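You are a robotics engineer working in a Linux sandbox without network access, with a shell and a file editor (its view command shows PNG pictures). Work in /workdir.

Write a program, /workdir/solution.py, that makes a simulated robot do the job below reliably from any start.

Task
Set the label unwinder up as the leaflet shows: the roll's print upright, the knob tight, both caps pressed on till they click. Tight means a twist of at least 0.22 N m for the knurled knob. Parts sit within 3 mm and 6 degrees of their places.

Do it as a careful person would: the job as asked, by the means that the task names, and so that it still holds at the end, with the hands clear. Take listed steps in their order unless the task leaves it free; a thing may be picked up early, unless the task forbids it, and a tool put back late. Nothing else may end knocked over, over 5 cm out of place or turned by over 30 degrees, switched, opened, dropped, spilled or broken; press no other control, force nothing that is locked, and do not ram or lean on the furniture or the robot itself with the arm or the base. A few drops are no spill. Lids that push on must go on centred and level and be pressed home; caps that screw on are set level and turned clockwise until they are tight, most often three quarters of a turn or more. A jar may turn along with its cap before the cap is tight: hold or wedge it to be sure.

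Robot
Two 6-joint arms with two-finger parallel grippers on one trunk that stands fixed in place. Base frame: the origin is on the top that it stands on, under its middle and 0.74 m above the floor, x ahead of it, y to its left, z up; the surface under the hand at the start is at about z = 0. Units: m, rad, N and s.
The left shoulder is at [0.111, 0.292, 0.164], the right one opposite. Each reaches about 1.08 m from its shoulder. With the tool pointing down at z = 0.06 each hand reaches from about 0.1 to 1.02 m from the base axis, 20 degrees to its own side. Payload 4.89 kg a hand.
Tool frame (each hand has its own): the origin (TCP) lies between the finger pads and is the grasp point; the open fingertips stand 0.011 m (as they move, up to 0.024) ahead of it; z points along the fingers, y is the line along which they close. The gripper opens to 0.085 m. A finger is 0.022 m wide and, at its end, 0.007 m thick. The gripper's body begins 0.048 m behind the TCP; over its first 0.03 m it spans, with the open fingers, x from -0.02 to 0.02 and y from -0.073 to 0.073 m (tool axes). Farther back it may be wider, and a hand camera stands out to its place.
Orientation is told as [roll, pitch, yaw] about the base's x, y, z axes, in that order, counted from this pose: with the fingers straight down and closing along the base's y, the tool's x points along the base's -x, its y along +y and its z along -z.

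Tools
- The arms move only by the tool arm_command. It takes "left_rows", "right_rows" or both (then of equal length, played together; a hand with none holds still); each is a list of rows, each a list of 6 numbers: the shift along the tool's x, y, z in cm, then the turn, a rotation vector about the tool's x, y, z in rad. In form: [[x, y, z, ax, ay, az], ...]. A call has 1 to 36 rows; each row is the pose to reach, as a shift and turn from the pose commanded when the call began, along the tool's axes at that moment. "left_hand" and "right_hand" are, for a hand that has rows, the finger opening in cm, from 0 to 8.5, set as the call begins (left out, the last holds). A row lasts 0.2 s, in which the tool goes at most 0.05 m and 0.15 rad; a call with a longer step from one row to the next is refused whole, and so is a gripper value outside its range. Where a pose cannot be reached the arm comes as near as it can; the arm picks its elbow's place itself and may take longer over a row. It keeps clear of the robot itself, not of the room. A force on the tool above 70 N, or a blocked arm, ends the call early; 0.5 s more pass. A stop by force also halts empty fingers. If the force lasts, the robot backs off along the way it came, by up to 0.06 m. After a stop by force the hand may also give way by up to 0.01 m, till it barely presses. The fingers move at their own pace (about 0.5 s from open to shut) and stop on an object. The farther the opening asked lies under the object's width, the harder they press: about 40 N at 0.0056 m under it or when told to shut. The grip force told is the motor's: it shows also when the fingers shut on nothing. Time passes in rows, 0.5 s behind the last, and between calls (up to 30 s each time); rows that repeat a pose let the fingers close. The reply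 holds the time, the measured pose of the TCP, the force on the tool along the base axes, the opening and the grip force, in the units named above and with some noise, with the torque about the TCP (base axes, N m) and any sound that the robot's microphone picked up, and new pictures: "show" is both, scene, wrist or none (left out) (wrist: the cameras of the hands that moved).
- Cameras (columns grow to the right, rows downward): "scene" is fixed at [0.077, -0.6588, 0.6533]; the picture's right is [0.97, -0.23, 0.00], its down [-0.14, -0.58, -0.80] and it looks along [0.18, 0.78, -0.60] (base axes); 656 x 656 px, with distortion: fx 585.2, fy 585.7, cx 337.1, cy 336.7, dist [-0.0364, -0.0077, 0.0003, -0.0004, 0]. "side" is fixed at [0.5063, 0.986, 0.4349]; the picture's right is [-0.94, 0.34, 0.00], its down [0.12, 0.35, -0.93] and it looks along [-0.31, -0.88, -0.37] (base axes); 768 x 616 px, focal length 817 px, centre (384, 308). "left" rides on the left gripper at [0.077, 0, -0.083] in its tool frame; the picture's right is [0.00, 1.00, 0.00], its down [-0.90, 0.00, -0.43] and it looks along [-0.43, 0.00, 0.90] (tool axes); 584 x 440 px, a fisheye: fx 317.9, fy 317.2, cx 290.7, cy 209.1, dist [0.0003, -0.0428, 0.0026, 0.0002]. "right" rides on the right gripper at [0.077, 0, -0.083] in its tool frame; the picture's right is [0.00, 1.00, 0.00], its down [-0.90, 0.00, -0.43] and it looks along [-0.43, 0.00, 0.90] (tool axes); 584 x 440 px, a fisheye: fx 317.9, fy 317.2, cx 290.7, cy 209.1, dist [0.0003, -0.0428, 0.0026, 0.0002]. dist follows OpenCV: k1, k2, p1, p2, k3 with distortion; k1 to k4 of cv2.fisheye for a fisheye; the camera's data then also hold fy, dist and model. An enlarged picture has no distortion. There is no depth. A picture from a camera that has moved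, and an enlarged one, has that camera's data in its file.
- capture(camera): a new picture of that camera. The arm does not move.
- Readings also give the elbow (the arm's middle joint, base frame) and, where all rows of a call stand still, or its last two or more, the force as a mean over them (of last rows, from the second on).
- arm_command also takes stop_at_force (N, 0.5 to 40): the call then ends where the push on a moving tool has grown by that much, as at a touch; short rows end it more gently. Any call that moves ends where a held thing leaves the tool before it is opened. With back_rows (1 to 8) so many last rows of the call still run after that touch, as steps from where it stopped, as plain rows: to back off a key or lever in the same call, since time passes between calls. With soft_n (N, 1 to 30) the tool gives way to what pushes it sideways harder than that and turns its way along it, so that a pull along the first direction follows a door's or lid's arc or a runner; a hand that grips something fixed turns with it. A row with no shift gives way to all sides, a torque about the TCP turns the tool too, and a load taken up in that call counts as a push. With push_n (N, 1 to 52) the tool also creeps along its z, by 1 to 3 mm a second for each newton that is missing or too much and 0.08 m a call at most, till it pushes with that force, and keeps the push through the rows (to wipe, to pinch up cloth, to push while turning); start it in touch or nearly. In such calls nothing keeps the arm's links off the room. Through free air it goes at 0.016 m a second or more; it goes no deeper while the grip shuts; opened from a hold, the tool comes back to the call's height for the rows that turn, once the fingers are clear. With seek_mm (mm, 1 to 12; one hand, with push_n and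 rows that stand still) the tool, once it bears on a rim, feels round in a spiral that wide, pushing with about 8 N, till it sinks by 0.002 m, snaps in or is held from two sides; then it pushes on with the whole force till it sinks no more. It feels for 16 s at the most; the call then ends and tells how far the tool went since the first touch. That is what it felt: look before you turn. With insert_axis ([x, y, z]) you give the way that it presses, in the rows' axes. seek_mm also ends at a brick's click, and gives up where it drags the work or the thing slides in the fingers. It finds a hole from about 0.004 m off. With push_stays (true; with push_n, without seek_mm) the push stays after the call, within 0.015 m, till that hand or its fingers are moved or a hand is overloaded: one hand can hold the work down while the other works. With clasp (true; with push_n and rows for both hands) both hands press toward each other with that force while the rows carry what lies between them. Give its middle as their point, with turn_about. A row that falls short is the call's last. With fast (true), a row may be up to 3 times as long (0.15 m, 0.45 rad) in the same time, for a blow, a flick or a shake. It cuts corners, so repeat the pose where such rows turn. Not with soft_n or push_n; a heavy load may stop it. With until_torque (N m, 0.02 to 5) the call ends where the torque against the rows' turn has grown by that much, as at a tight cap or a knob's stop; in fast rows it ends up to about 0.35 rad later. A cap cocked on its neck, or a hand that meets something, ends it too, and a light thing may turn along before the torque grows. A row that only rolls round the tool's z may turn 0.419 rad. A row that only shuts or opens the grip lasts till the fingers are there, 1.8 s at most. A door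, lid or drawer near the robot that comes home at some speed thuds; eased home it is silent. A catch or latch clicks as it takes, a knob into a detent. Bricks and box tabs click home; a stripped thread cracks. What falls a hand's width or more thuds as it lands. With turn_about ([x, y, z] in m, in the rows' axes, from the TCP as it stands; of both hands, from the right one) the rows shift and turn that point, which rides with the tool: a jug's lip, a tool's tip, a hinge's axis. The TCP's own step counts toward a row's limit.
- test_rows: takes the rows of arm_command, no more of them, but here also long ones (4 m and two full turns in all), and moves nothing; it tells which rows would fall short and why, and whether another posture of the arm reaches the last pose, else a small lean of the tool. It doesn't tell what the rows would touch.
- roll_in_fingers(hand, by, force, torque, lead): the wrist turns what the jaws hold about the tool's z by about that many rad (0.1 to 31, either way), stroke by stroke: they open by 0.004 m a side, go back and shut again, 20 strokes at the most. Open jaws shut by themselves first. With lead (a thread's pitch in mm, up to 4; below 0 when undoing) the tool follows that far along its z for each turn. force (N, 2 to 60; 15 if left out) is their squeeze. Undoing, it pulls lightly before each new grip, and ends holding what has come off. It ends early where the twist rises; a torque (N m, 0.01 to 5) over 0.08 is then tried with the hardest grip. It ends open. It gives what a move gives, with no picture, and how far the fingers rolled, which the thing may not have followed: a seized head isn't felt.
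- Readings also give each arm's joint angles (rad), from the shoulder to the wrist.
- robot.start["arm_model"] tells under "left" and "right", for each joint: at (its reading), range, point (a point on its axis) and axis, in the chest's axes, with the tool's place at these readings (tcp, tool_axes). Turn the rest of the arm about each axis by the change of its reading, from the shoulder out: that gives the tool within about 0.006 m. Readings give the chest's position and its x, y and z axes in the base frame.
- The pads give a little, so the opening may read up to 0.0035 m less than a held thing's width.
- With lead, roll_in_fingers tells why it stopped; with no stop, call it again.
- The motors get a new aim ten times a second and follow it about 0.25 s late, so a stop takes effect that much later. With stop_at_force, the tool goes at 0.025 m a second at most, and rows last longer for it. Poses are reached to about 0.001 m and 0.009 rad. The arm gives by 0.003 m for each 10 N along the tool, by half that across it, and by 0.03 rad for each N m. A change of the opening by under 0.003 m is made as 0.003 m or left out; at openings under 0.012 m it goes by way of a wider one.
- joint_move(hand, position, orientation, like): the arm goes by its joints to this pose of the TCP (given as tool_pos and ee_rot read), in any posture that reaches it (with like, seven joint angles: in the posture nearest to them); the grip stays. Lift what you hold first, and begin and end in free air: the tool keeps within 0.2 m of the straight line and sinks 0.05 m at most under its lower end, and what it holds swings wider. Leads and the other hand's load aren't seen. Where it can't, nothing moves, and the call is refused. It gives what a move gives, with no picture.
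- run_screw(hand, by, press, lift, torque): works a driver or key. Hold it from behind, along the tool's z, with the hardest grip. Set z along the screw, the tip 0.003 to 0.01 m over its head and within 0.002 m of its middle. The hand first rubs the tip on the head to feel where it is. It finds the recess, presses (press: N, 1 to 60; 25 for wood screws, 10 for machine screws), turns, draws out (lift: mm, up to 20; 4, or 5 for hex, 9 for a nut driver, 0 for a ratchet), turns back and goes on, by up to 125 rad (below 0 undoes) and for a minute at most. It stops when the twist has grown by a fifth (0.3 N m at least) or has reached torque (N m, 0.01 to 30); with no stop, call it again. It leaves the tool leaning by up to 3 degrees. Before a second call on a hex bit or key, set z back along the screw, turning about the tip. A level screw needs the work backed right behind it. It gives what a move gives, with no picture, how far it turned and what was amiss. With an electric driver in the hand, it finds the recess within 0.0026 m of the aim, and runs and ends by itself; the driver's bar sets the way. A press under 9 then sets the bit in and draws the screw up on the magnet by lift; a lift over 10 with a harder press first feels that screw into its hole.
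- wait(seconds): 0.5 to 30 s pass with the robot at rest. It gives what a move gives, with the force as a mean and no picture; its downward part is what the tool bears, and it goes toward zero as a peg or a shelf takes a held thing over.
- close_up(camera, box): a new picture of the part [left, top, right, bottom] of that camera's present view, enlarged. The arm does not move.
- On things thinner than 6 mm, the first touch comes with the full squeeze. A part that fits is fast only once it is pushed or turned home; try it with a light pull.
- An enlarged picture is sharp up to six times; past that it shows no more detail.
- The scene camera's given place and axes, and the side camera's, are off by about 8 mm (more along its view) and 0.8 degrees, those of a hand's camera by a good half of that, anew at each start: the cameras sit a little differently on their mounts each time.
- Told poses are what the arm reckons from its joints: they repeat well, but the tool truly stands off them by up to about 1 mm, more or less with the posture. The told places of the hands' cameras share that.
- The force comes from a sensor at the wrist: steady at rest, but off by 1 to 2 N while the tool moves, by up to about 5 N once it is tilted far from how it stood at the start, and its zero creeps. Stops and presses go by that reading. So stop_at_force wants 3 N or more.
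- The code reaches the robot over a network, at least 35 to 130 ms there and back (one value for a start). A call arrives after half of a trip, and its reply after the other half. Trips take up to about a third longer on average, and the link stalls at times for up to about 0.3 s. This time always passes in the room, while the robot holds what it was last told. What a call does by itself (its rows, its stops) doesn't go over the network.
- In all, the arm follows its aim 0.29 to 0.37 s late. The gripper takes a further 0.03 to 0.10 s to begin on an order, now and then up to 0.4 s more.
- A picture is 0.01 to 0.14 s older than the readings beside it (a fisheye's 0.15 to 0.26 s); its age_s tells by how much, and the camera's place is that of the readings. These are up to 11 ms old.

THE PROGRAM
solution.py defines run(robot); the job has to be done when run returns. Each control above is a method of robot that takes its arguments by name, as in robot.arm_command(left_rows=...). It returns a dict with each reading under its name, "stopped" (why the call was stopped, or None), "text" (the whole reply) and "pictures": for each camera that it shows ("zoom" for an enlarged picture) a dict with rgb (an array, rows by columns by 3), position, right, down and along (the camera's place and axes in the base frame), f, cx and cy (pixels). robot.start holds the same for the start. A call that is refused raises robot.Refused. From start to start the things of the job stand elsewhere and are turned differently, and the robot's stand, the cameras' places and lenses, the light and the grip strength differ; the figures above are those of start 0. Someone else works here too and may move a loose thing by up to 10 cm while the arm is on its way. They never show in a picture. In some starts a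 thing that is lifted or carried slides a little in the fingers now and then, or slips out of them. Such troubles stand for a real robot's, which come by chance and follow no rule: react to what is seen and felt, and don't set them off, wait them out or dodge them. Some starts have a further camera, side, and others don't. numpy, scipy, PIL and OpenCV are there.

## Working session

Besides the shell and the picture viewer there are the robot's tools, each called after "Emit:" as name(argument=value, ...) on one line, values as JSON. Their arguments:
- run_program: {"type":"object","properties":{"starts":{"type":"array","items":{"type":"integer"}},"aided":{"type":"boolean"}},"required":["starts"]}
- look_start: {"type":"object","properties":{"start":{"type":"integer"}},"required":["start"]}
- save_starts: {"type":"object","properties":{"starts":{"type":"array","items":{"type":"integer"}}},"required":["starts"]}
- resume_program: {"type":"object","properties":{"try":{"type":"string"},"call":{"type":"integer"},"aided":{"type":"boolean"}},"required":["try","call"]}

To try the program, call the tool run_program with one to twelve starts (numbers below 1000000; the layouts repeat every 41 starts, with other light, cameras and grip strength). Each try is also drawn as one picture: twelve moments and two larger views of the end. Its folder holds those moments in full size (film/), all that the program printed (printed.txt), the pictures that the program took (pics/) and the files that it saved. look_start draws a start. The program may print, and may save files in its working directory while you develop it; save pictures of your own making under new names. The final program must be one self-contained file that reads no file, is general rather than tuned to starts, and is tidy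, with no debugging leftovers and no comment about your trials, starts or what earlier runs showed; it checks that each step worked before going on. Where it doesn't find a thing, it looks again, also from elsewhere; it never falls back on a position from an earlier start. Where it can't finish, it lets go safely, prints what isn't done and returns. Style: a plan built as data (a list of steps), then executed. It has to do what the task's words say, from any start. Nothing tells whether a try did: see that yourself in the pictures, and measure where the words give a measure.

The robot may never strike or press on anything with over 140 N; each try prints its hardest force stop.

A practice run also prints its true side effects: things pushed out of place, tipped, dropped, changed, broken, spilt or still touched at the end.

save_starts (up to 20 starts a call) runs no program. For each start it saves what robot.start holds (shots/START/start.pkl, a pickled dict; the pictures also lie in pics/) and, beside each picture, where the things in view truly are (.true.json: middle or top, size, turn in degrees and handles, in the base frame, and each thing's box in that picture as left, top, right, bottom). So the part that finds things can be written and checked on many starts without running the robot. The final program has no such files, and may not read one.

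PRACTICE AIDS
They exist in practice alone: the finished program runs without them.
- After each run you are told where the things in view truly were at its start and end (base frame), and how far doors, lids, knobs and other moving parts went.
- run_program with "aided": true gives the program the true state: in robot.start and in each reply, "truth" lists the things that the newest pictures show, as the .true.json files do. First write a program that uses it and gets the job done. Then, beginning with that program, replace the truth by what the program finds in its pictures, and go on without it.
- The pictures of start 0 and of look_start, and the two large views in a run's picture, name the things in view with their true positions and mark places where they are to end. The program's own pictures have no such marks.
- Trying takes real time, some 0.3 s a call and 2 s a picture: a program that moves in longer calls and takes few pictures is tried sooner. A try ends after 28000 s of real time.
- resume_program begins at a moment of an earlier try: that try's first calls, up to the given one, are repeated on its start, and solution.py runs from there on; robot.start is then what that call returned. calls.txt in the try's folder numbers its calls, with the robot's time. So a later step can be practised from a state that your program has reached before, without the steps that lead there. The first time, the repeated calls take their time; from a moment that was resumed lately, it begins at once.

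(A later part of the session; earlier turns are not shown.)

```bash
cd /workdir/dev/src; cat 20*.py 30*.py
```

```text
# ---------------------------------------------------------------- the arms' shape
# A pose is [x, y, z, yaw, lean]: the closing line stays level, and the fingers
# lean about it, toward the hand camera's side when lean is positive.

UPPER_ARM, FOREARM, WRIST_SIDE, WRIST_LINK, TOOL_LENGTH = 0.425, 0.392, 0.134, 0.1, 0.242
ELBOW_RANGE, ROLL_LIMIT = (0.2, 2.84), 2.95
CAMERA_PLACE = np.array([0.077, 0.0, -0.083])
FULL_OPEN = 0.085


def hand_axes(pose):
    """The base's axes turned by the pose's lean and yaw."""
    pose = np.asarray(pose, float)
    ahead, side = heading(pose[..., 3]), heading(pose[..., 3] + np.pi / 2)
    cos, sin = np.cos(pose[..., 4:5]), np.sin(pose[..., 4:5])
    return np.stack([cos * ahead - sin * UP, side, cos * UP + sin * ahead], -1)


def tool_axes(pose):
    return hand_axes(pose) * [-1, 1, -1]


def shifted(pose, shift):
    return pose + [*shift, 0, 0]


def backed_off(pose, distance):
    """The pose drawn back along its fingers."""
    return shifted(pose, distance * hand_axes(pose)[:, 2])


def fingertip(opening):
    """How far the fingertips stand ahead of the TCP."""
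    return 0.024 - 0.06 * (1 - np.sqrt(1 - ((opening / 2 - 0.0045) / 0.06) ** 2))


def rod(start, end, radius, count):
    """A row of balls [x, y, z, radius] from start to end."""
    share = np.linspace(0, 1, count)[:, None]
    start, end = np.asarray(start, float)[..., None, :], np.asarray(end, float)[..., None, :]
    centres = start + share * (end - start)
    return np.concatenate([centres, np.full(centres.shape[:-1] + (1,), radius)], -1)


def hand_balls(opening):
    """The gripper and its camera as balls in the tool frame."""
    half, tip = opening / 2, fingertip(opening)
    finger = np.array([[0, half + 0.003, tip - 0.011, 0.011], [0, half + 0.009, tip - 0.028, 0.014],
                       [0, half + 0.014, tip - 0.046, 0.018], [0, 0.35 * half + 0.036, -0.066, 0.023]])
    body = [[0, 0, -0.087, 0.039], [0, 0, -0.12, 0.042], [0, 0, -0.155, 0.042],
            [-0.05, 0, -0.102, 0.026], [0.055, 0, -0.11, 0.016], [0.084, 0, -0.098, 0.026]]
    return np.vstack([finger, finger * [1, -1, 1, 1], body])


def hand_solids(opening):
    """The corners of the solids of the gripper that its own camera sees, in the tool frame."""
    half, tip = max(opening / 2, 0.0035), fingertip(opening)
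    pad = list(itertools.product((-0.012, 0.012), (half - 0.0005, half + 0.009), (tip - 0.04, tip + 0.001)))
    link = [*itertools.product((-0.02, 0.02), (half + 0.003, half + 0.024), (tip - 0.036,)),
            *itertools.product((-0.02, 0.02), (0.7 * half + 0.003, 0.35 * half + 0.058), (-0.06,))]
    palm = list(itertools.product((-0.02, 0.02), (-0.04, 0.04), (-0.07, -0.054)))
    return [np.array(solid) * [1, side, 1] for solid in (pad, link, palm) for side in (-1, 1)]


def place_balls(balls, poses):
    """Balls given in the tool frame, in the base frame at each pose."""
    centres = poses[:, None, :3] + np.einsum("nij,kj->nki", tool_axes(poses), balls[:, :3])
    return np.concatenate([centres, np.broadcast_to(balls[:, 3:], centres.shape[:2] + (1,))], -1)


def ball_gap(first, second):
    """The least gap between two sets of balls, for each pose."""
    apart = norm(first[..., :, None, :3] - second[..., None, :, :3])
    return (apart - first[..., :, None, 3] - second[..., None, :, 3]).min((-1, -2))


TRUNK = np.vstack([rod([0, 0, 0.02], [0, 0, 0.06], 0.042, 3),
                   rod([-0.08, -0.012, 0.092], [0.056, -0.012, 0.092], 0.02, 8),
                   rod([-0.08, 0.012, 0.092], [0.056, 0.012, 0.092], 0.02, 8),
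                   rod([0, 0, 0.1], [-0.17, 0, 0.8], 0.028, 20),
                   rod([-0.15, 0, 0.8], [0, 0, 0.8], 0.12, 3)])


def arm_shape(shoulder, poses):
    """Elbow-up posture at each pose: (reached, balls near the shoulder, balls near the wrist)."""
    side = -np.sign(shoulder[1])
    axes = tool_axes(poses)
    along = axes[..., 2]
    wrist = poses[:, :3] - TOOL_LENGTH * along
    to_wrist = wrist - shoulder
    out_squared = norm(to_wrist[:, :2]) ** 2 - WRIST_SIDE ** 2
    out = np.sqrt(np.maximum(out_squared, 1e-6))
    swing = np.arctan2(to_wrist[:, 1], to_wrist[:, 0]) - side * np.arctan2(WRIST_SIDE, out)
    ahead, across = heading(swing), side * heading(swing + np.pi / 2)
    link = unit(side * np.cross(along, across))
    forearm_end = wrist - WRIST_LINK * link - WRIST_SIDE * across
    reach, rise = ((forearm_end - shoulder) * ahead).sum(1), forearm_end[:, 2] - shoulder[2]
    cos_bend = (reach ** 2 + rise ** 2 - UPPER_ARM ** 2 - FOREARM ** 2) / (2 * UPPER_ARM * FOREARM)
    bend = np.arccos(np.clip(cos_bend, -1, 1))
    lift = np.arctan2(reach, rise) - np.arctan2(FOREARM * np.sin(bend), UPPER_ARM + FOREARM * np.cos(bend))
    elbow = shoulder + UPPER_ARM * (np.sin(lift)[:, None] * ahead + np.cos(lift)[:, None] * UP)
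    roll = np.arctan2((axes[..., 1] * link).sum(1), -(axes[..., 0] * link).sum(1))
    roll += 2 * np.pi * np.round((swing - poses[:, 3] - roll) / (2 * np.pi))
    reached = ((out_squared > 0.003) & (bend > ELBOW_RANGE[0]) & (bend < ELBOW_RANGE[1])
               & (np.abs(roll) < ROLL_LIMIT) & (np.abs(swing) < 2.93) & (lift > -1.5))
    column = shoulder + 0 * ahead
    near = np.concatenate([
        rod(column * [1, 1, 0], column * [1, 1, 0.1], 0.078, 2),
        rod(column * [1, 1, 0.4], column + 0.01 * UP, 0.064, 4),
        rod(column + 0.05 * across, column + 0.155 * across, 0.064, 4),
        rod(column + 0.138 * across, elbow + 0.138 * across, 0.055, 11),
        rod(elbow + 0.155 * across, elbow + 0.01 * across, 0.064, 4)], 1)
    far = np.concatenate([
        rod(elbow + 0.007 * across, forearm_end + 0.007 * across, 0.047, 11),
        rod(forearm_end - 0.02 * across, forearm_end + 0.09 * across, 0.046, 4),
        rod(wrist - 0.125 * link, wrist - 0.04 * link, 0.046, 3),
        rod(wrist - 0.025 * along, wrist + 0.06 * along, 0.046, 3)], 1)
    return reached, near, far


# ---------------------------------------------------------------- moving

TRAVEL_FLOOR = 0.08         # hand and load travel this far above the table, over any loose part
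OWN_MARGIN = 0.018          # the robot keeps an arm this far from its own links
BENCH_HALF_WIDTH = 0.52     # the job's parts lie within this of the base plate, in y
NO_LOAD = np.zeros((0, 4))


class Room:
    """What the arms have to keep clear of."""

    def __init__(self):
        self.posts = {}         # name -> upright cylinders [x, y, radius, height]
        self.leaflet = None     # the placing of the middle of its foot edge
        self.plate = None       # the base plate's placing

    def add(self, name, place, body):
        """Notes a thing by the cylinders [x, y, radius, top] of its body."""
        self.posts.setdefault(name, []).extend([*placed(place, [x, y, 0])[:2], radius, place[2] + top]
                                               for x, y, radius, top in body)

    def mark(self, name, place, body):
        """Notes a thing anew; with no place it is gone."""
        self.posts[name] = []
        if place is not None:
            self.add(name, place, body)

    def leaflet_gap(self, points):
        if self.leaflet is None:
            return np.minimum(np.maximum(0.42 - points[..., 0], points[..., 2] - LEAFLET_HEIGHT), 0.9)
        local = (points - self.leaflet[:3]) @ placing_axes(self.leaflet)
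        face = local @ [-np.cos(LEAFLET_LEAN), 0, np.sin(LEAFLET_LEAN)]
        front = np.maximum(face, np.maximum(local[..., 2] - LEAFLET_HEIGHT, -local[..., 0]))
        side = np.abs(local[..., 1]) - LEAFLET_WIDTH / 2 - 0.01
        return np.where((front > 0) & (side > 0), np.hypot(front, side), np.maximum(front, side))

    def plate_gap(self, points):
        if self.plate is None:
            return np.ones(points.shape[:-1])
        local = (points - self.plate[:3]) @ placing_axes(self.plate)
        beyond = np.concatenate([np.abs(local[..., :2]) - PLATE_SPAN, local[..., 2:] - PLATE_TOP], -1)
        return norm(np.maximum(beyond, 0)) + np.minimum(beyond.max(-1), 0)

    def gap(self, balls, ignore=()):
        """The least gap between the balls and the room, for each pose."""
        centres = balls[..., :3]
        gap = np.min([self.leaflet_gap(centres), self.plate_gap(centres), 0.74 - centres[..., 0]], 0)
        posts = [post for name, rows in self.posts.items() if name not in ignore for post in rows]
        if posts:
            posts = np.array(posts)
            beside = norm(centres[..., None, :2] - posts[:, :2]) - posts[:, 2]
            above = centres[..., None, 2] - posts[:, 3]
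            gap = np.minimum(gap, np.where((beside > 0) & (above > 0), np.hypot(beside, above),
                                           np.maximum(beside, above)).min(-1))
        return (gap - balls[..., 3]).min(-1)


def straight(start, end, count=12):
    return np.linspace(start, end, count)


class Rig:
    """The robot, its newest readings and the room round it."""

    def __init__(self, robot):
        self.robot, self.reply, self.room = robot, robot.start, Room()
        self.sounds = []
        self.arms = self.right, self.left = Arm(self, "right"), Arm(self, "left")
        self.left.other, self.right.other = self.right, self.left

    def call(self, tool, **arguments):
        try:
            reply = getattr(self.robot, tool)(**arguments)
        except self.robot.Refused as refusal:
            raise Trouble(f"{tool} was refused: {refusal}") from refusal
        if "left_tool_pos" in reply:
            self.reply = reply
        self.sounds += str(reply.get("heard", "")).replace(",", " ").split()
        return reply


class Arm:
    """One arm with its gripper and camera."""

    def __init__(self, rig, name):
        start = rig.robot.start
        self.rig, self.name, self.other = rig, name, None
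        self.shoulder = np.add(start["arm_model"][name]["point"][0], start["chest position"])
        self.side = -np.sign(self.shoulder[1])
        self.lens = {key: value for key, value in start["pictures"][name].items() if key != "rgb"}
        self.picture_size = np.array(start["pictures"][name]["rgb"].shape[1::-1])
        self.lens_axes = self.axes.T @ View(self.lens).axes
        self.mount, self.plate = np.zeros(6), None      # the base plate as this arm reckons it
        self.hold = None
        self.rest = np.array([*(self.shoulder + 0.27 * heading(-2.15 * self.side))[:2], 0.68, -2.0 * self.side, 0])

    def read(self, key):
        return np.array(self.rig.reply[f"{self.name}_{key}"], float)

    @property
    def axes(self):
        return Rotation.from_euler("xyz", self.read("ee_rot")).as_matrix() * [-1, 1, -1]

    @property
    def pose(self):
        axes, joints = self.axes, self.read("joint angles")
        yaw = np.arctan2(-axes[0, 1], axes[1, 1])
        by_joints = self.side * (joints[0] - joints[6])
        lean = np.arctan2(-axes[:, 2] @ heading(yaw), -axes[2, 2])
        return np.array([*self.read("tool_pos"), by_joints + wrap(yaw - by_joints), lean])

    @property
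    def opening(self):
        return float(self.read("width"))

    @property
    def load(self):
        return self.hold.balls if self.hold else NO_LOAD

    def bearing(self, point):
        return np.arctan2(point[1] - self.shoulder[1], point[0] - self.shoulder[0])

    def easy_yaw(self, point):
        """The yaw at that point which has the wrist in the middle of its range."""
        return self.bearing(point) - 0.35 * self.side

    def pose_at(self, point, yaw, lean=0.0):
        """The pose with that yaw which the wrist can turn to."""
        return np.array([*point, self.easy_yaw(point) + wrap(yaw - self.easy_yaw(point)), lean])

    def balls(self, pose):
        _, near, far = arm_shape(self.shoulder, pose[None])
        return np.vstack([near[0], far[0], place_balls(hand_balls(FULL_OPEN), pose[None])[0]])

    def clearance(self, poses, opening=FULL_OPEN, load=NO_LOAD, ignore=(), floor=None, alone=False):
        """The least gap to the robot itself and to the room at each pose; -1 where out of reach."""
        poses = np.atleast_2d(poses)
        reached, near, far = arm_shape(self.shoulder, poses)
        hand = place_balls(np.vstack([hand_balls(opening), load]), poses)
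        moving = np.concatenate([near[:, 6:], far, hand], 1)
        others = np.vstack([TRUNK, self.other.balls(self.other.rest if alone else self.other.pose)])
        gaps = [ball_gap(moving, others), ball_gap(np.concatenate([far[:, 9:], hand], 1), near) - OWN_MARGIN,
                self.rig.room.gap(moving, ignore),
                np.where(moving[..., 3] > 0.015, moving[..., 2] - moving[..., 3], 1).min(1)]     # all but fingertips
        if floor is not None:
            gaps.append((hand[..., 2] - hand[..., 3]).min(1) - floor + 0.02)
        return np.where(reached, np.min(gaps, 0), -1.0)

    def arc(self, start, end):
        """Poses from start to end, swinging round the arm's own column."""
        ends = np.array([start, end])
        offset = ends[:, :2] - self.shoulder[:2]
        ends[:, 0], ends[:, 1] = np.arctan2(offset[:, 1], offset[:, 0]), norm(offset)
        poses = straight(*ends, 4 + int(40 * norm(end[:3] - start[:3]) + 8 * norm(end[3:] - start[3:])))
        poses[:, :2] = self.shoulder[:2] + poses[:, 1:2] * heading(poses[:, 0])[:, :2]
        return poses

    def routes(self, goal, floor):
        """Clear paths to the goal, the plain ones first."""
        start, opening = self.pose, self.opening

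        def gaps(poses):
            return self.clearance(poses, opening, self.load, floor=floor)

        wanted = min(0.012, gaps([start, goal]).min() - 0.002)
        rng = np.random.default_rng(0)
        for trial in range(250):
            spread = min(trial / 40, 1.5) * np.array([0.12, 0.12, 0.12, 0.6, 0.1])
            shares = [[], [0.5], [0.0, 1.0], [0.3, 0.7]][1 + trial % 3 if trial else 0]
            stops = [start + share * (goal - start) + rng.normal(size=5) * spread for share in shares]
            for stop in stops:
                stop[2] = max(stop[2], start[2], goal[2])
            stops = [start, *stops, goal]
            if gaps(stops).min() >= wanted:
                path = np.vstack([self.arc(a, b) for a, b in zip(stops, stops[1:])])
                if gaps(path).min() >= wanted:
                    yield path

    def rows(self, poses):
        here, axes = self.read("tool_pos"), self.axes
        turns = Rotation.from_matrix(axes.T @ tool_axes(poses)).as_rotvec()
        for before, turn in zip(turns, turns[1:]):
            if norm(turn - before) > np.pi:         # past half a turn
                turn -= 2 * np.pi * unit(turn)
        return np.hstack([(poses[:, :3] - here) @ axes * 100, turns]).tolist()

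    def reaches(self, path, onward=()):
        """Asks the robot whether it can follow the path and go on to further poses."""
        picks = np.linspace(0, len(path) - 1, min(len(path), 33)).round().astype(int)
        reply = self.rig.call("test_rows", **{f"{self.name}_rows": self.rows(np.array([*path[picks], *onward]))})
        return "fall short" not in reply["text"]

    def command(self, poses, opening=None, **options):
        if opening is not None:
            options[f"{self.name}_hand"] = 100 * float(np.clip(opening, 0, FULL_OPEN))
        return self.rig.call("arm_command", **{f"{self.name}_rows": self.rows(np.array(poses))}, **options)

    def follow(self, path, step=0.035):
        """Moves along the path through free air, gently at both ends."""
        moves = np.diff(path, axis=0)
        effort = np.r_[0, np.cumsum(np.maximum(norm(moves[:, :3]) / step, norm(moves[:, 3:]) / 0.12) + 1e-9)]
        count = int(effort[-1]) + 3
        speed = np.minimum(1, np.minimum(np.arange(count) + 0.7, count - 0.3 - np.arange(count)) / 2)
        marks = np.cumsum(speed) / speed.sum() * effort[-1]
        poses = np.array([np.interp(marks, effort, column) for column in path.T]).T
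        for part in np.array_split(poses, 1 + len(poses) // 25):
            stopped = self.command([*part, part[-1]])["stopped"]
            if stopped:
                raise Trouble(f"the {self.name} arm was stopped on its way: {stopped}")
        if norm(self.pose[:3] - path[-1, :3]) > 0.015:
            raise Trouble(f"the {self.name} arm fell short of its pose")

    def probe(self, goal, force):
        """Moves slowly and straight to the goal; tells whether it met that force on the way."""
        count = min(int(norm(goal[:3] - self.pose[:3]) / 0.005) + 1, 35)
        return bool(self.command([*straight(self.pose, goal, count + 1)[1:], goal], stop_at_force=force)["stopped"])

    def move(self, *stops):
        self.follow(np.array([self.pose, *stops]), step=0.025)

    def travel(self, goal, floor, onward=()):
        if self.clearance(goal, self.opening, self.load)[0] > -0.005:
            for path in itertools.islice(self.routes(goal, floor), 5):
                if self.reaches(path, onward):
                    self.follow(path)
                    return
        raise NoWay(f"the {self.name} arm finds no clear way")

    def go(self, goal, floor=TRAVEL_FLOOR, onward=()):
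        """Travels to the goal by a clear route, if the poses onward from it are in reach too."""
        self.other.retire()
        self.travel(goal, floor, onward)

    def visit(self, point, yaw):
        """Goes to a free pose with that yaw, at the point or near it; tells whether there was one."""
        outward = heading(self.bearing(point))
        poses = np.array([self.pose_at(point + shift * outward, yaw)
                          for shift in (0, 0.03, -0.03, 0.06, -0.06, -0.09, -0.12)])
        for pose in poses[self.clearance(poses, alone=True) > 0.012][:2]:
            with contextlib.suppress(NoWay):
                self.go(pose)
                return True
        return False

    @property
    def resting(self):
        return norm(self.pose[:3] - self.rest[:3]) < 0.03

    def retire(self):
        """Folds the arm up beside its column, where it is in nobody's way."""
        if self.resting:
            return
        bearing = -self.side * max(-self.side * self.bearing(self.pose), -0.3)
        self.travel(self.pose_at([*(self.shoulder + 0.32 * heading(bearing))[:2], 0.5], bearing), TRAVEL_FLOOR)
        self.travel(self.rest, 0.4)

    def grip(self, opening):
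        self.command([self.pose] * 2, opening)

    def viewpoint(self, pose):
        """The camera as it would stand at that pose."""
        axes = tool_axes(pose)
        right, down, along = (axes @ self.lens_axes).T
        return View({**self.lens, "position": pose[:3] + axes @ CAMERA_PLACE, "right": right, "down": down,
                     "along": along}, self.mount)

    def view_of(self, picture):
        view = View(picture, self.mount)
        for corners in hand_solids(self.opening):
            view.blot(self.read("tool_pos") + corners @ self.axes.T)
        return view

    def snap(self):
        return self.view_of(self.rig.call("capture", camera=self.name)["pictures"][self.name])

    def look(self, shape, place, margin):
        """An enlarged picture of the part of the view that holds the shape, with that margin (m)."""
        camera = self.viewpoint(self.pose)
        eye = (camera.position - place[:3]) @ placing_axes(place)
        pixels = camera.project(placed(place, shape.edges(eye)[:, :3]))
        margin *= self.lens["f"] / norm(place[:3] - camera.position)
        low = np.clip(pixels.min(0) - margin, 0, self.picture_size - 30)
        high = np.clip(pixels.max(0) + margin, low + 30, self.picture_size)
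        reply = self.rig.call("close_up", camera=self.name, box=[int(v) for v in (*low, *high)])
        return self.view_of(reply["pictures"]["zoom"])
```

```bash
cd /workdir/dev/src; cat 40*.py 50*.py
```

```text
# ---------------------------------------------------------------- knowing where things are

SURVEY_HEIGHT = 0.39
SURVEY = {"right": [(0.33, -0.2, 0, 0), (0.4, -0.18, 0, 0.42), (0.4, 0.05, 0, 0.42), (0.33, 0.05, 0, 0),
                    (0.33, 0.28, 0, 0), (0.25, 0.22, 1.3, 0.1)],
          "left": [(0.33, 0.2, 0, 0), (0.36, 0.47, 0, 0), (0.42, 0.45, 0, 0.42), (0.4, 0.7, 0, 0.42),
                   (0.33, 0.72, 0, 0)]}       # x, y, yaw and lean of poses that between them show the table


@dataclass(eq=False)
class Part:
    name: str
    kind: Kind
    place: np.ndarray = None    # where it is loose on the bench; None while it is held, fitted or lost
    loose: bool = True
    disturbed: bool = False     # it may no longer stand as it was laid out


class Scene:
    """The base plate and the parts, as last seen."""

    def __init__(self, rig, parts):
        self.rig, self.room, self.parts = rig, rig.room, parts

    @property
    def plate(self):
        return self.room.plate

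    @property
    def arms(self):
        """The arms whose cameras are calibrated, the one at work first."""
        return sorted((arm for arm in self.rig.arms if arm.plate is not None), key=lambda arm: arm.resting)

    def overview(self):
        """Pictures of the whole table, each with the arm that took it."""
        pictures = []
        for arm in sorted(self.rig.arms, key=lambda arm: arm.resting):
            for x, y, yaw, lean in SURVEY[arm.name]:
                with contextlib.suppress(NoWay):
                    arm.go(np.array([x, y, SURVEY_HEIGHT, yaw, lean]), floor=SURVEY_HEIGHT - 0.1)
                    pictures.append((arm, arm.snap()))
        return pictures

    def survey(self):
        """Finds the leaflet, the base plate and the parts, and calibrates both cameras."""
        pictures = self.overview()
        views = [view for _, view in pictures]
        self.room.leaflet = find_leaflet(views)
        self.mark_plate(find_plate(views))
        for arm in self.rig.arms[::-1]:
            self.calibrate(arm)
        if not self.arms:
            raise Trouble("no camera shows the base plate clearly")
        self.update([view.remount(arm.mount) for arm, view in pictures])

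    def mark_plate(self, plate):
        if plate is None:
            raise Trouble("the base plate is not to be seen")
        self.room.plate = plate
        self.room.mark(SPINDLE, plate, [(*SPINDLE, 0.007, SPINDLE_TOP), (*SPINDLE, 0.014, COLLAR_TOP)])
        self.room.mark(SLOT, plate, [(SLOT[0], y, 0.012, SLOT_TOP) for y in np.linspace(-0.028, 0.028, 5)])
        for pin in (WHITE_PIN, BLUE_PIN):
            self.room.mark(pin, plate, [(*pin, 0.005, PIN_TOP), (*pin, 0.008, COLLAR_TOP)])

    def calibrate(self, arm):
        """Looks at the base plate from several sides, to fit it and the camera's mount together."""
        views = []
        for along, height, turn in ((-0.09, 0.17, -2.1), (0.09, 0.16, -0.7), (-0.07, 0.22, 0.7), (0.09, 0.17, 2.1)):
            point = placed(self.plate, [along, 0, height])
            if arm.visit(point, arm.easy_yaw(point) + turn):
                views.append(arm.look(PLATE, self.plate, 0.005))
        plate, mount = self.plate, arm.mount
        for shape, reaches in ((Shape(boxes=PLATE.boxes[:1]), [0.03, 0.02, 0.012, 0.008, 0.005, 0.003]),
                               (PLATE, [0.003, 0.002, 0.001, 0.0007, 0.0005])):
            plate, mount, met = fit(shape, views, plate, [0.02, 0.02, 0, 0, 0, 0.03], reaches,
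                                    mount, [0.006, 0.006, 0.008, 0.01, 0.01, 0.01])
        print("CAL", arm.name, len(views), plate[[0,1,5]], mount, round(met,2))  #DBG
        if len(views) > 1 and met > 0.35:
            arm.mount, arm.plate = mount, plate
            self.mark_plate(plate)

    def put(self, part, place):
        kind, part.place = part.kind, place
        if place is not None and abs(place[4]) > 0.5:
            middle = kind.middle(place)
            self.room.mark(part.name, placing(*middle[:2]), [(0, 0, max(kind.radius, kind.height / 2), 2 * middle[2])])
        else:
            self.room.mark(part.name, place, kind.body)
            if place is not None and kind.foot:
                self.room.mark("stand", place, STAND)

    def off_bench(self, point):
        """Whether that point of the table is beyond the job's bench, or under the leaflet or the robot."""
        columns = [(arm.shoulder[:2], 0.085) for arm in self.rig.arms] + [((0, 0), 0.045)]
        return (abs(point[1] - self.plate[1]) > BENCH_HALF_WIDTH or self.room.leaflet_gap(np.r_[point, 0.02]) < 0
                or any(norm(point - middle) < radius for middle, radius in columns))

    def taken(self, point, kind):
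        """Whether such a part cannot stand at that point of the table."""
        larger = [part for part in self.parts
                  if part.place is not None and part.kind.radius > kind.radius and part.kind.round]
        return (self.off_bench(point) or self.room.plate_gap(np.r_[point, 0]) < 0
                or any(norm(point - part.place[:2]) < part.kind.radius + 0.005 for part in larger))

    def update(self, views):
        """Moves the standing parts to where the views show them; gives the parts that were seen."""
        seen, standing = [], [part for part in self.parts if part.loose and not part.disturbed]
        for kind in sorted({part.kind: None for part in standing}, key=lambda kind: (not kind.round, -kind.radius)):
            parts = [part for part in standing if part.kind is kind]
            entries = likeliest([entry for view in views for entry in sightings(view, kind.standing, kind.foot)], 0.5)
            places = [placing(x, y, kind.foot, yaw) for _, x, y, yaw in entries if not self.taken(np.r_[x, y], kind)]
            pairs = [(1.0 if part.place is None else norm(place[:2] - part.place[:2]), index, part)
                     for index, place in enumerate(places[:len(parts)]) for part in parts]
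            used = set()
            for _, index, part in sorted(pairs, key=lambda pair: pair[0]):
                if index not in used and part not in seen:
                    used.add(index)
                    seen.append(part)
                    self.put(part, places[index])
        return seen

    def traces(self, views, kind):
        """Points where the views show something like such a part, standing or lying, apart from what is known."""
        entries = []
        for view in views:
            for name, posts in self.room.posts.items():
                for x, y, radius, top in posts if name != "stand" else []:
                    view.blot(np.vstack([ring(radius, z, 12, (x, y))[:, :3] for z in (0, top)]))
            entries += sightings(view, kind.standing, kind.foot) + (sightings(view, kind.lying) if kind.lying else [])
        print("   traces", np.round(likeliest(entries, 0.2)[:5], 3).tolist())  #DBG
        return [np.r_[x, y] for _, x, y, _ in likeliest(entries, 0.2) if not self.off_bench(np.r_[x, y])]

    def look_down(self, point, height):
        """Brings a camera about that high over the point; gives its arm, or None."""
        for arm, turn in itertools.product(self.arms, (0, 1, -1, 2, -2)):
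            yaw = arm.easy_yaw(point) + turn
            if arm.visit(np.r_[point, height] + CAMERA_PLACE[0] * heading(yaw) + CAMERA_PLACE[2] * UP, yaw):
                return arm
        return None

    def study(self, part, point):
        """Looks closely from several sides at what lies at the point; tells whether it is the part, and notes how."""
        arm = self.look_down(point, 0.24)
        near = [trace for trace in self.traces([arm.snap()], part.kind) if norm(trace - point) < 0.04] if arm else []
        if not near:
            return False
        point = np.r_[near[0], PLATE_TOP if self.room.plate_gap(np.r_[near[0], 0]) < 0 else 0]
        views = [arm.look(part.kind.shape, placing(*point), 0.035)]
        for yaw in arm.easy_yaw(point) + np.array([0, 2.1, -2.1, 1.05, -1.05]):
            if len(views) < 4 and arm.visit(point - 0.05 * heading(yaw) + 0.14 * UP, yaw):
                views.append(arm.look(part.kind.shape, placing(*point), 0.035))
        fits = [(*fit_fallen(kind, views, point), kind) for kind in (part.kind, part.kind.fallen) if kind]
        place, met, kind = max(fits, key=lambda entry: entry[1])
        print("   STUDY", part.name, len(views), kind.middle(place), place[3:], round(met, 2))  #DBG
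        if met > 0.45:
            part.kind = kind
            self.put(part, place)
        return met > 0.45

    def locate(self, part, point):
        """Finds a part that has fallen or gone: round the point where it was last, or else anywhere on the bench."""
        part.loose = part.disturbed = True
        self.put(part, None)
        for nearby in (True, False):
            if nearby:
                arm = self.look_down(point, 0.36)
                views = [arm.snap()] if arm else []
            else:
                views = [view for _, view in self.overview()]
            self.update(views)
            if any(self.study(part, trace) for trace in self.traces(views, part.kind)[:3]):
                return
        raise Trouble(f"the {part.name} is not to be seen")


# ---------------------------------------------------------------- handling parts

HOVER = 0.085               # how far the hand stands off a part while it looks at it
SLACK = 0.02                # how much wider than a part the fingers open
LEANS = (0.0, 0.15, -0.15, 0.3, -0.3, 0.5, -0.5)
YAWS = np.arange(24) * np.pi / 12
SLIDES = [[x, 0, z] for z in (0, -0.003, 0.003, -0.006, -0.009, -0.012, -0.016) for x in (0, -0.003, 0.003)]


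@dataclass
class Hold:
    """How a part sits in the fingers: its foot in the hand's axes, and its tilt against the hand's lean."""
    part: Part
    foot: np.ndarray
    tilt: float
    sight: "Hold" = None        # the same as the hand's camera makes it out
    met: float = 0.0            # the share of its edges that the camera made out at first

    @classmethod
    def of(cls, part, place, pose):
        return cls(part, (place[:3] - pose[:3]) @ hand_axes(pose), place[4] - pose[4])

    def place_at(self, pose):
        return np.array([*(pose[:3] + hand_axes(pose) @ self.foot), 0, pose[4] + self.tilt, pose[3]])

    def pose_for(self, arm, foot, yaw):
        """The pose that stands the part upright with its foot there."""
        pose = arm.pose_at(foot, yaw, -self.tilt)
        return shifted(pose, -hand_axes(pose) @ self.foot)

    def sighted(self, view, pose, shifts, play):
        """How the view shows the part to sit, within play (m) of one of these shifts, and the share of edges met."""
        starts = nudged(self.place_at(pose), shifts)
        place, met = best_fit(self.part.kind.shape, view, starts, [play, 0.002, play, 0.03, 12 * play, 0])
        sight = Hold.of(self.part, place, pose)
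        sight.foot[1] = 0
        return sight, met

    @property
    def balls(self):
        return np.array([[*placed(self.place_at(np.zeros(5)), ball[:3]) * [-1, 1, -1], ball[3]]
                         for ball in self.part.kind.balls])


def grip_pose(arm, kind, place, yaw, lean):
    rise = kind.tips + 0.008 * np.cos(lean) + 0.011 * abs(np.sin(lean))
    return backed_off(arm.pose_at(place[:3] + rise * UP, yaw, lean), fingertip(kind.width) - 0.008)


def yaws_for(kind, yaw):
    return YAWS if kind.round else np.array([yaw, yaw + np.pi])


def roomiest(arm, poses, kind, ignore):
    """Of these gripping poses, the one with the most room round its way in: its merit and itself."""
    ways = np.array([[backed_off(pose, distance) for distance in (0, HOVER / 2, HOVER)] for pose in poses])
    gaps = arm.clearance(ways.reshape(-1, 5), kind.width + SLACK, ignore=ignore, alone=True).reshape(-1, 3).min(1)
    turns = np.abs(ways[:, 0, 3] - arm.bearing(poses[0]) + 0.35 * arm.side)
    merits = np.minimum(gaps, 0.03) - 0.001 * turns
    return merits.max(), poses[merits.argmax()]


def holds(arm):
    width = arm.hold.part.kind.width
    return arm.read("grasp_force") > 10 and abs(arm.opening - width) < min(0.004, width / 2)


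def measure(view, kind, place, reach):
    """Where the view shows a part standing; None if it isn't within about reach (m) of that place."""
    if kind.round:
        shifts, turn = [[0, 0, 0], *reach * heading(np.arange(4) * np.pi / 2)], 0
    else:
        shifts, turn = np.outer(np.linspace(-2, 2, 7), [reach, 0, 0]), 20 * reach
    place, met = best_fit(kind.shape, view, nudged(place, shifts), [reach, reach, 0, 0, 0, turn], reach)
    print("   measure", place[[0,1,5]], round(met,2))  #DBG
    return place if met > 0.35 else None


@dataclass
class Step:
    """A step of the leaflet: a part goes onto its seat, from its foot at the mouth's height down to home."""
    part: Part
    seat: tuple
    mouth: float
    home: float
    fasten: object
    lean: float = 0.3           # how far the hand may lean for it

    def place(self, arm):
        return placing(*placed(arm.plate, [*self.seat, self.home]), arm.plate[5] + np.pi / 2)


class Fitter:
    """Fetches parts and brings them to their seats."""

    def __init__(self, scene):
        self.scene, self.rig = scene, scene.rig

    @property
    def arms(self):
        return [arm for arm in (self.rig.left, self.rig.right) if arm.plate is not None]

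    def seat_pose(self, arm, hold, step):
        """The roomiest pose that holds the part at home on its seat: its merit and itself."""
        home = step.place(arm)
        poses = [hold.pose_for(arm, home[:3], yaw) for yaw in yaws_for(hold.part.kind, home[5])]
        return roomiest(arm, poses, hold.part.kind, [step.seat])

    def finishes(self, arm, hold, step):
        return abs(hold.tilt) < step.lean + 0.03 and self.seat_pose(arm, hold, step)[0] > 0.003

    def grasps(self, step, place, leans=LEANS, room=0.003, under=None):
        """Ways to take the part from that place, the best first: (whether it gets to its seat so, arm, pose)."""
        part, options = step.part, []
        for arm, lean in itertools.product(self.arms, leans):
            poses = [grip_pose(arm, part.kind, place, yaw, lean) for yaw in yaws_for(part.kind, place[5])]
            merit, pose = roomiest(arm, poses, part.kind, [part.name, under])
            if merit > -0.003:
                direct = merit > room and self.finishes(arm, Hold.of(part, place, pose), step)
                options.append((direct, merit - 0.08 * abs(lean) - 0.012 * arm.resting, arm, pose))
        options.sort(key=lambda option: option[:2], reverse=True)
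        return [(direct, arm, pose) for direct, _, arm, pose in options]

    def hover(self, step, place, under=None):
        """Brings a hand over the part at that place; gives the arm and the gripping pose."""
        for _, arm, pose in self.grasps(step, place, under=under):
            arm.grip(step.part.kind.width + SLACK)
            try:
                arm.go(backed_off(pose, HOVER), onward=[pose])
            except NoWay:
                continue
            return arm, pose
        raise Trouble(f"no hand gets at the {step.part.name}")

    def straddle(self, step):
        """Puts open fingers round the part, wherever it is by now; gives the arm and the part's place."""
        part, kind = step.part, step.part.kind
        for _ in range(6):
            if part.place is None:
                self.scene.search(part)
            expected = part.place
            arm, pose = self.hover(step, expected)
            print(part.name, arm.name, pose)  #DBG
            if part not in self.scene.update([arm.snap()]):
                self.scene.put(part, None)
            elif norm(part.place[:2] - expected[:2]) < 0.012:
                place = measure(arm.look(kind.shape, part.place, 0.008), kind, part.place, 0.004)
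                if place is None:
                    continue
                place[5] = pose[3] + (0 if kind.round else wrap(2 * (place[5] - pose[3])) / 2)
                pose = grip_pose(arm, kind, place, place[5], pose[4])
                arm.move(backed_off(pose, HOVER))
                if not arm.probe(pose, 5) and norm(arm.pose[:3] - pose[:3]) < 0.003:
                    close = measure(arm.look(kind.shape, place, 0.006), kind, place, 0.002)
                    if close is not None:
                        return arm, close
                arm.move(backed_off(arm.pose, norm(backed_off(pose, HOVER)[:3] - arm.pose[:3])))
        raise Trouble(f"the fingers do not get round the {part.name}")

    def pick(self, step):
        """Takes the part and lifts it; gives the arm that holds it."""
        part, kind = step.part, step.part.kind
        arm, place = self.straddle(step)
        arm.grip(kind.width - 0.008)
        print("   closed", arm.opening, arm.read("grasp_force"))  #DBG
        hold = arm.hold = Hold.of(part, place, arm.pose)
        hold.foot[1] = 0
        view = arm.look(kind.shape, hold.place_at(arm.pose), 0.012)
        place = measure(view, kind, hold.place_at(arm.pose), 0.002)
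        if place is None or not holds(arm):
            arm.hold = None
            raise Trouble(f"the {part.name} did not come into the fingers")
        hold.foot[0] = Hold.of(part, place, arm.pose).foot[0]
        hold.sight, hold.met = hold.sighted(view, arm.pose, [[0, 0, 0]], 0.002)
        part.loose = False
        self.scene.put(part, None)
        arm.move(backed_off(arm.pose, TRAVEL_FLOOR / np.cos(arm.pose[4]) + 0.005))
        return arm

    def check_hold(self, arm):
        """Makes sure that the part is in the fingers, and notes how it sits there by now."""
        hold, kind = arm.hold, arm.hold.part.kind
        if not holds(arm):
            raise Trouble(f"the {hold.part.name} is no longer in the fingers")
        view = arm.look(kind.shape, hold.place_at(arm.pose), 0.012)
        _, met_as_before = hold.sight.sighted(view, arm.pose, [[0, 0, 0]], 0)
        sight, met = hold.sight.sighted(view, arm.pose, SLIDES, 0.003)
        moved = apparent_shift(kind.shape, view, hold.sight.place_at(arm.pose), sight.place_at(arm.pose))
        print("   hold", ((sight.foot - hold.sight.foot) * 1000).round(1), round((sight.tilt - hold.sight.tilt) * 57, 1), round(moved * 1000, 1), np.round([hold.met, met_as_before, met], 2), "SLID" if moved > 0.001 and met > max(0.6 * hold.met, met_as_before + 0.1) else "")  #DBG
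        if moved > 0.001 and met > max(0.6 * hold.met, met_as_before + 0.1):
            hold.foot = hold.foot + (sight.foot - hold.sight.foot) * [1, 0, 1]
            hold.tilt, hold.sight = hold.tilt + sight.tilt - hold.sight.tilt, sight

    def free_spots(self, kind, near):
        """Points of bare table with room for such a part, the nearest first."""
        spots = np.array([[x, self.scene.plate[1] + y, 0] for x in np.arange(0.12, 0.5, 0.025)
                          for y in np.arange(-0.3, 0.301, 0.025)])
        balls = np.insert(spots + 0.005 * UP, 3, kind.radius, axis=1)[:, None]
        spots = spots[self.rig.room.gap(balls) > 0.025]
        return spots[np.argsort(norm(spots - near))]

    def set_down(self, arm, step):
        """Stands the held part on the table, at a place from which a hand can bring it to its seat."""
        hold, part = arm.hold, step.part
        for spot in self.free_spots(part.kind, arm.pose[:3]) if part.kind.round else []:
            merit, pose = roomiest(arm, [hold.pose_for(arm, spot, yaw) for yaw in YAWS], part.kind, [])
            if merit < 0.008 or not any(direct for direct, *_ in self.grasps(step, placing(*spot), [0.0], 0.015)):
                continue
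            try:
                arm.go(backed_off(pose, HOVER / np.cos(pose[4])), onward=[pose])
            except NoWay:
                continue
            self.check_hold(arm)
            arm.probe(shifted(hold.pose_for(arm, spot, pose[3]), -0.004 * UP), 5)
            print("   set down", hold.place_at(arm.pose))  #DBG
            if hold.place_at(arm.pose)[2] > 0.004:
                raise Trouble(f"something is in the way under the {part.name}")
            place = self.let_go(arm)
            part.loose = True
            self.scene.put(part, placing(*place[:2]))
            return
        raise Trouble(f"there is no room to put the {part.name} down")

    def fetch(self, step):
        """Gets the part into a hand that can bring it to its seat; gives that arm."""
        for _ in range(3):
            arm = next((arm for arm in self.arms if arm.hold), None) or self.pick(step)
            if self.finishes(arm, arm.hold, step):
                return arm
            self.set_down(arm, step)
        raise Trouble(f"no hand brings the {step.part.name} to its seat")

    def present(self, arm, step):
        """Carries the held part to just over its seat's mouth."""
        _, home = self.seat_pose(arm, arm.hold, step)
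        arm.go(shifted(home, (max(step.mouth + 0.02, TRAVEL_FLOOR + 0.005) - step.home) * UP), onward=[home])
        self.check_hold(arm)
        arm.move(arm.hold.pose_for(arm, placed(arm.plate, [*step.seat, step.mouth + 0.008]), home[3]))

    def let_go(self, arm):
        """Opens the fingers and draws them clear; gives the place where the part was left."""
        kind, place = arm.hold.part.kind, arm.hold.place_at(arm.pose)
        arm.grip(kind.width + 0.014)
        arm.hold = None
        arm.move(backed_off(arm.pose, max(0.05, 0.15 - arm.pose[2])))
        return place

    def seen_at_seat(self, arm, step):
        """The part's placing on its seat as that arm's camera shows it, or None."""
        kind, home = step.part.kind, step.place(arm)
        starts = nudged(home, np.outer(np.arange(0, 0.01, 0.003), UP))
        view = arm.look(kind.shape, starts[1], 0.012)
        place, met = best_fit(kind.shape, view, starts, [0.001, 0.001, 0.003, 0.02, 0.02, 0], 0.002)
        print("   at seat", ((place - home) * 1000).round(1), round(met, 2))  #DBG
        return place if met > 0.3 and norm(place[:2] - home[:2]) < 0.003 else None

    def confirm(self, arm, step):
        """Checks by sight that the part sits at home, and notes it there."""
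        place = self.seen_at_seat(arm, step)
        if place is None or abs(place[2] - step.home) > 0.003:
            raise Trouble(f"the {step.part.name} does not show at its seat")
        self.rig.room.add(step.seat, step.place(arm), step.part.kind.body)

    def withdraw(self, arm):
        """Brings a hand straight up, with its part if it still holds one; tells whether it does."""
        if arm.hold and holds(arm):
            arm.move(shifted(arm.pose, max(SPINDLE_TOP + 0.02 - arm.hold.place_at(arm.pose)[2], 0) * UP))
            return True
        arm.hold = None
        if not arm.resting:
            arm.grip(arm.opening + 0.014)
            arm.move(backed_off(arm.pose, max(0.17 - arm.pose[2], 0)))
        return False

    def recover(self, step):
        """Finds out where the part is after a mishap; gives an arm over its seat if it is there."""
        if any([self.withdraw(arm) for arm in self.arms]) or step.part.loose:
            return None
        arm, _ = self.hover(step, step.place(self.arms[0]), step.seat)
        if self.seen_at_seat(arm, step) is not None:
            return arm
        step.part.loose = True
        return None
```

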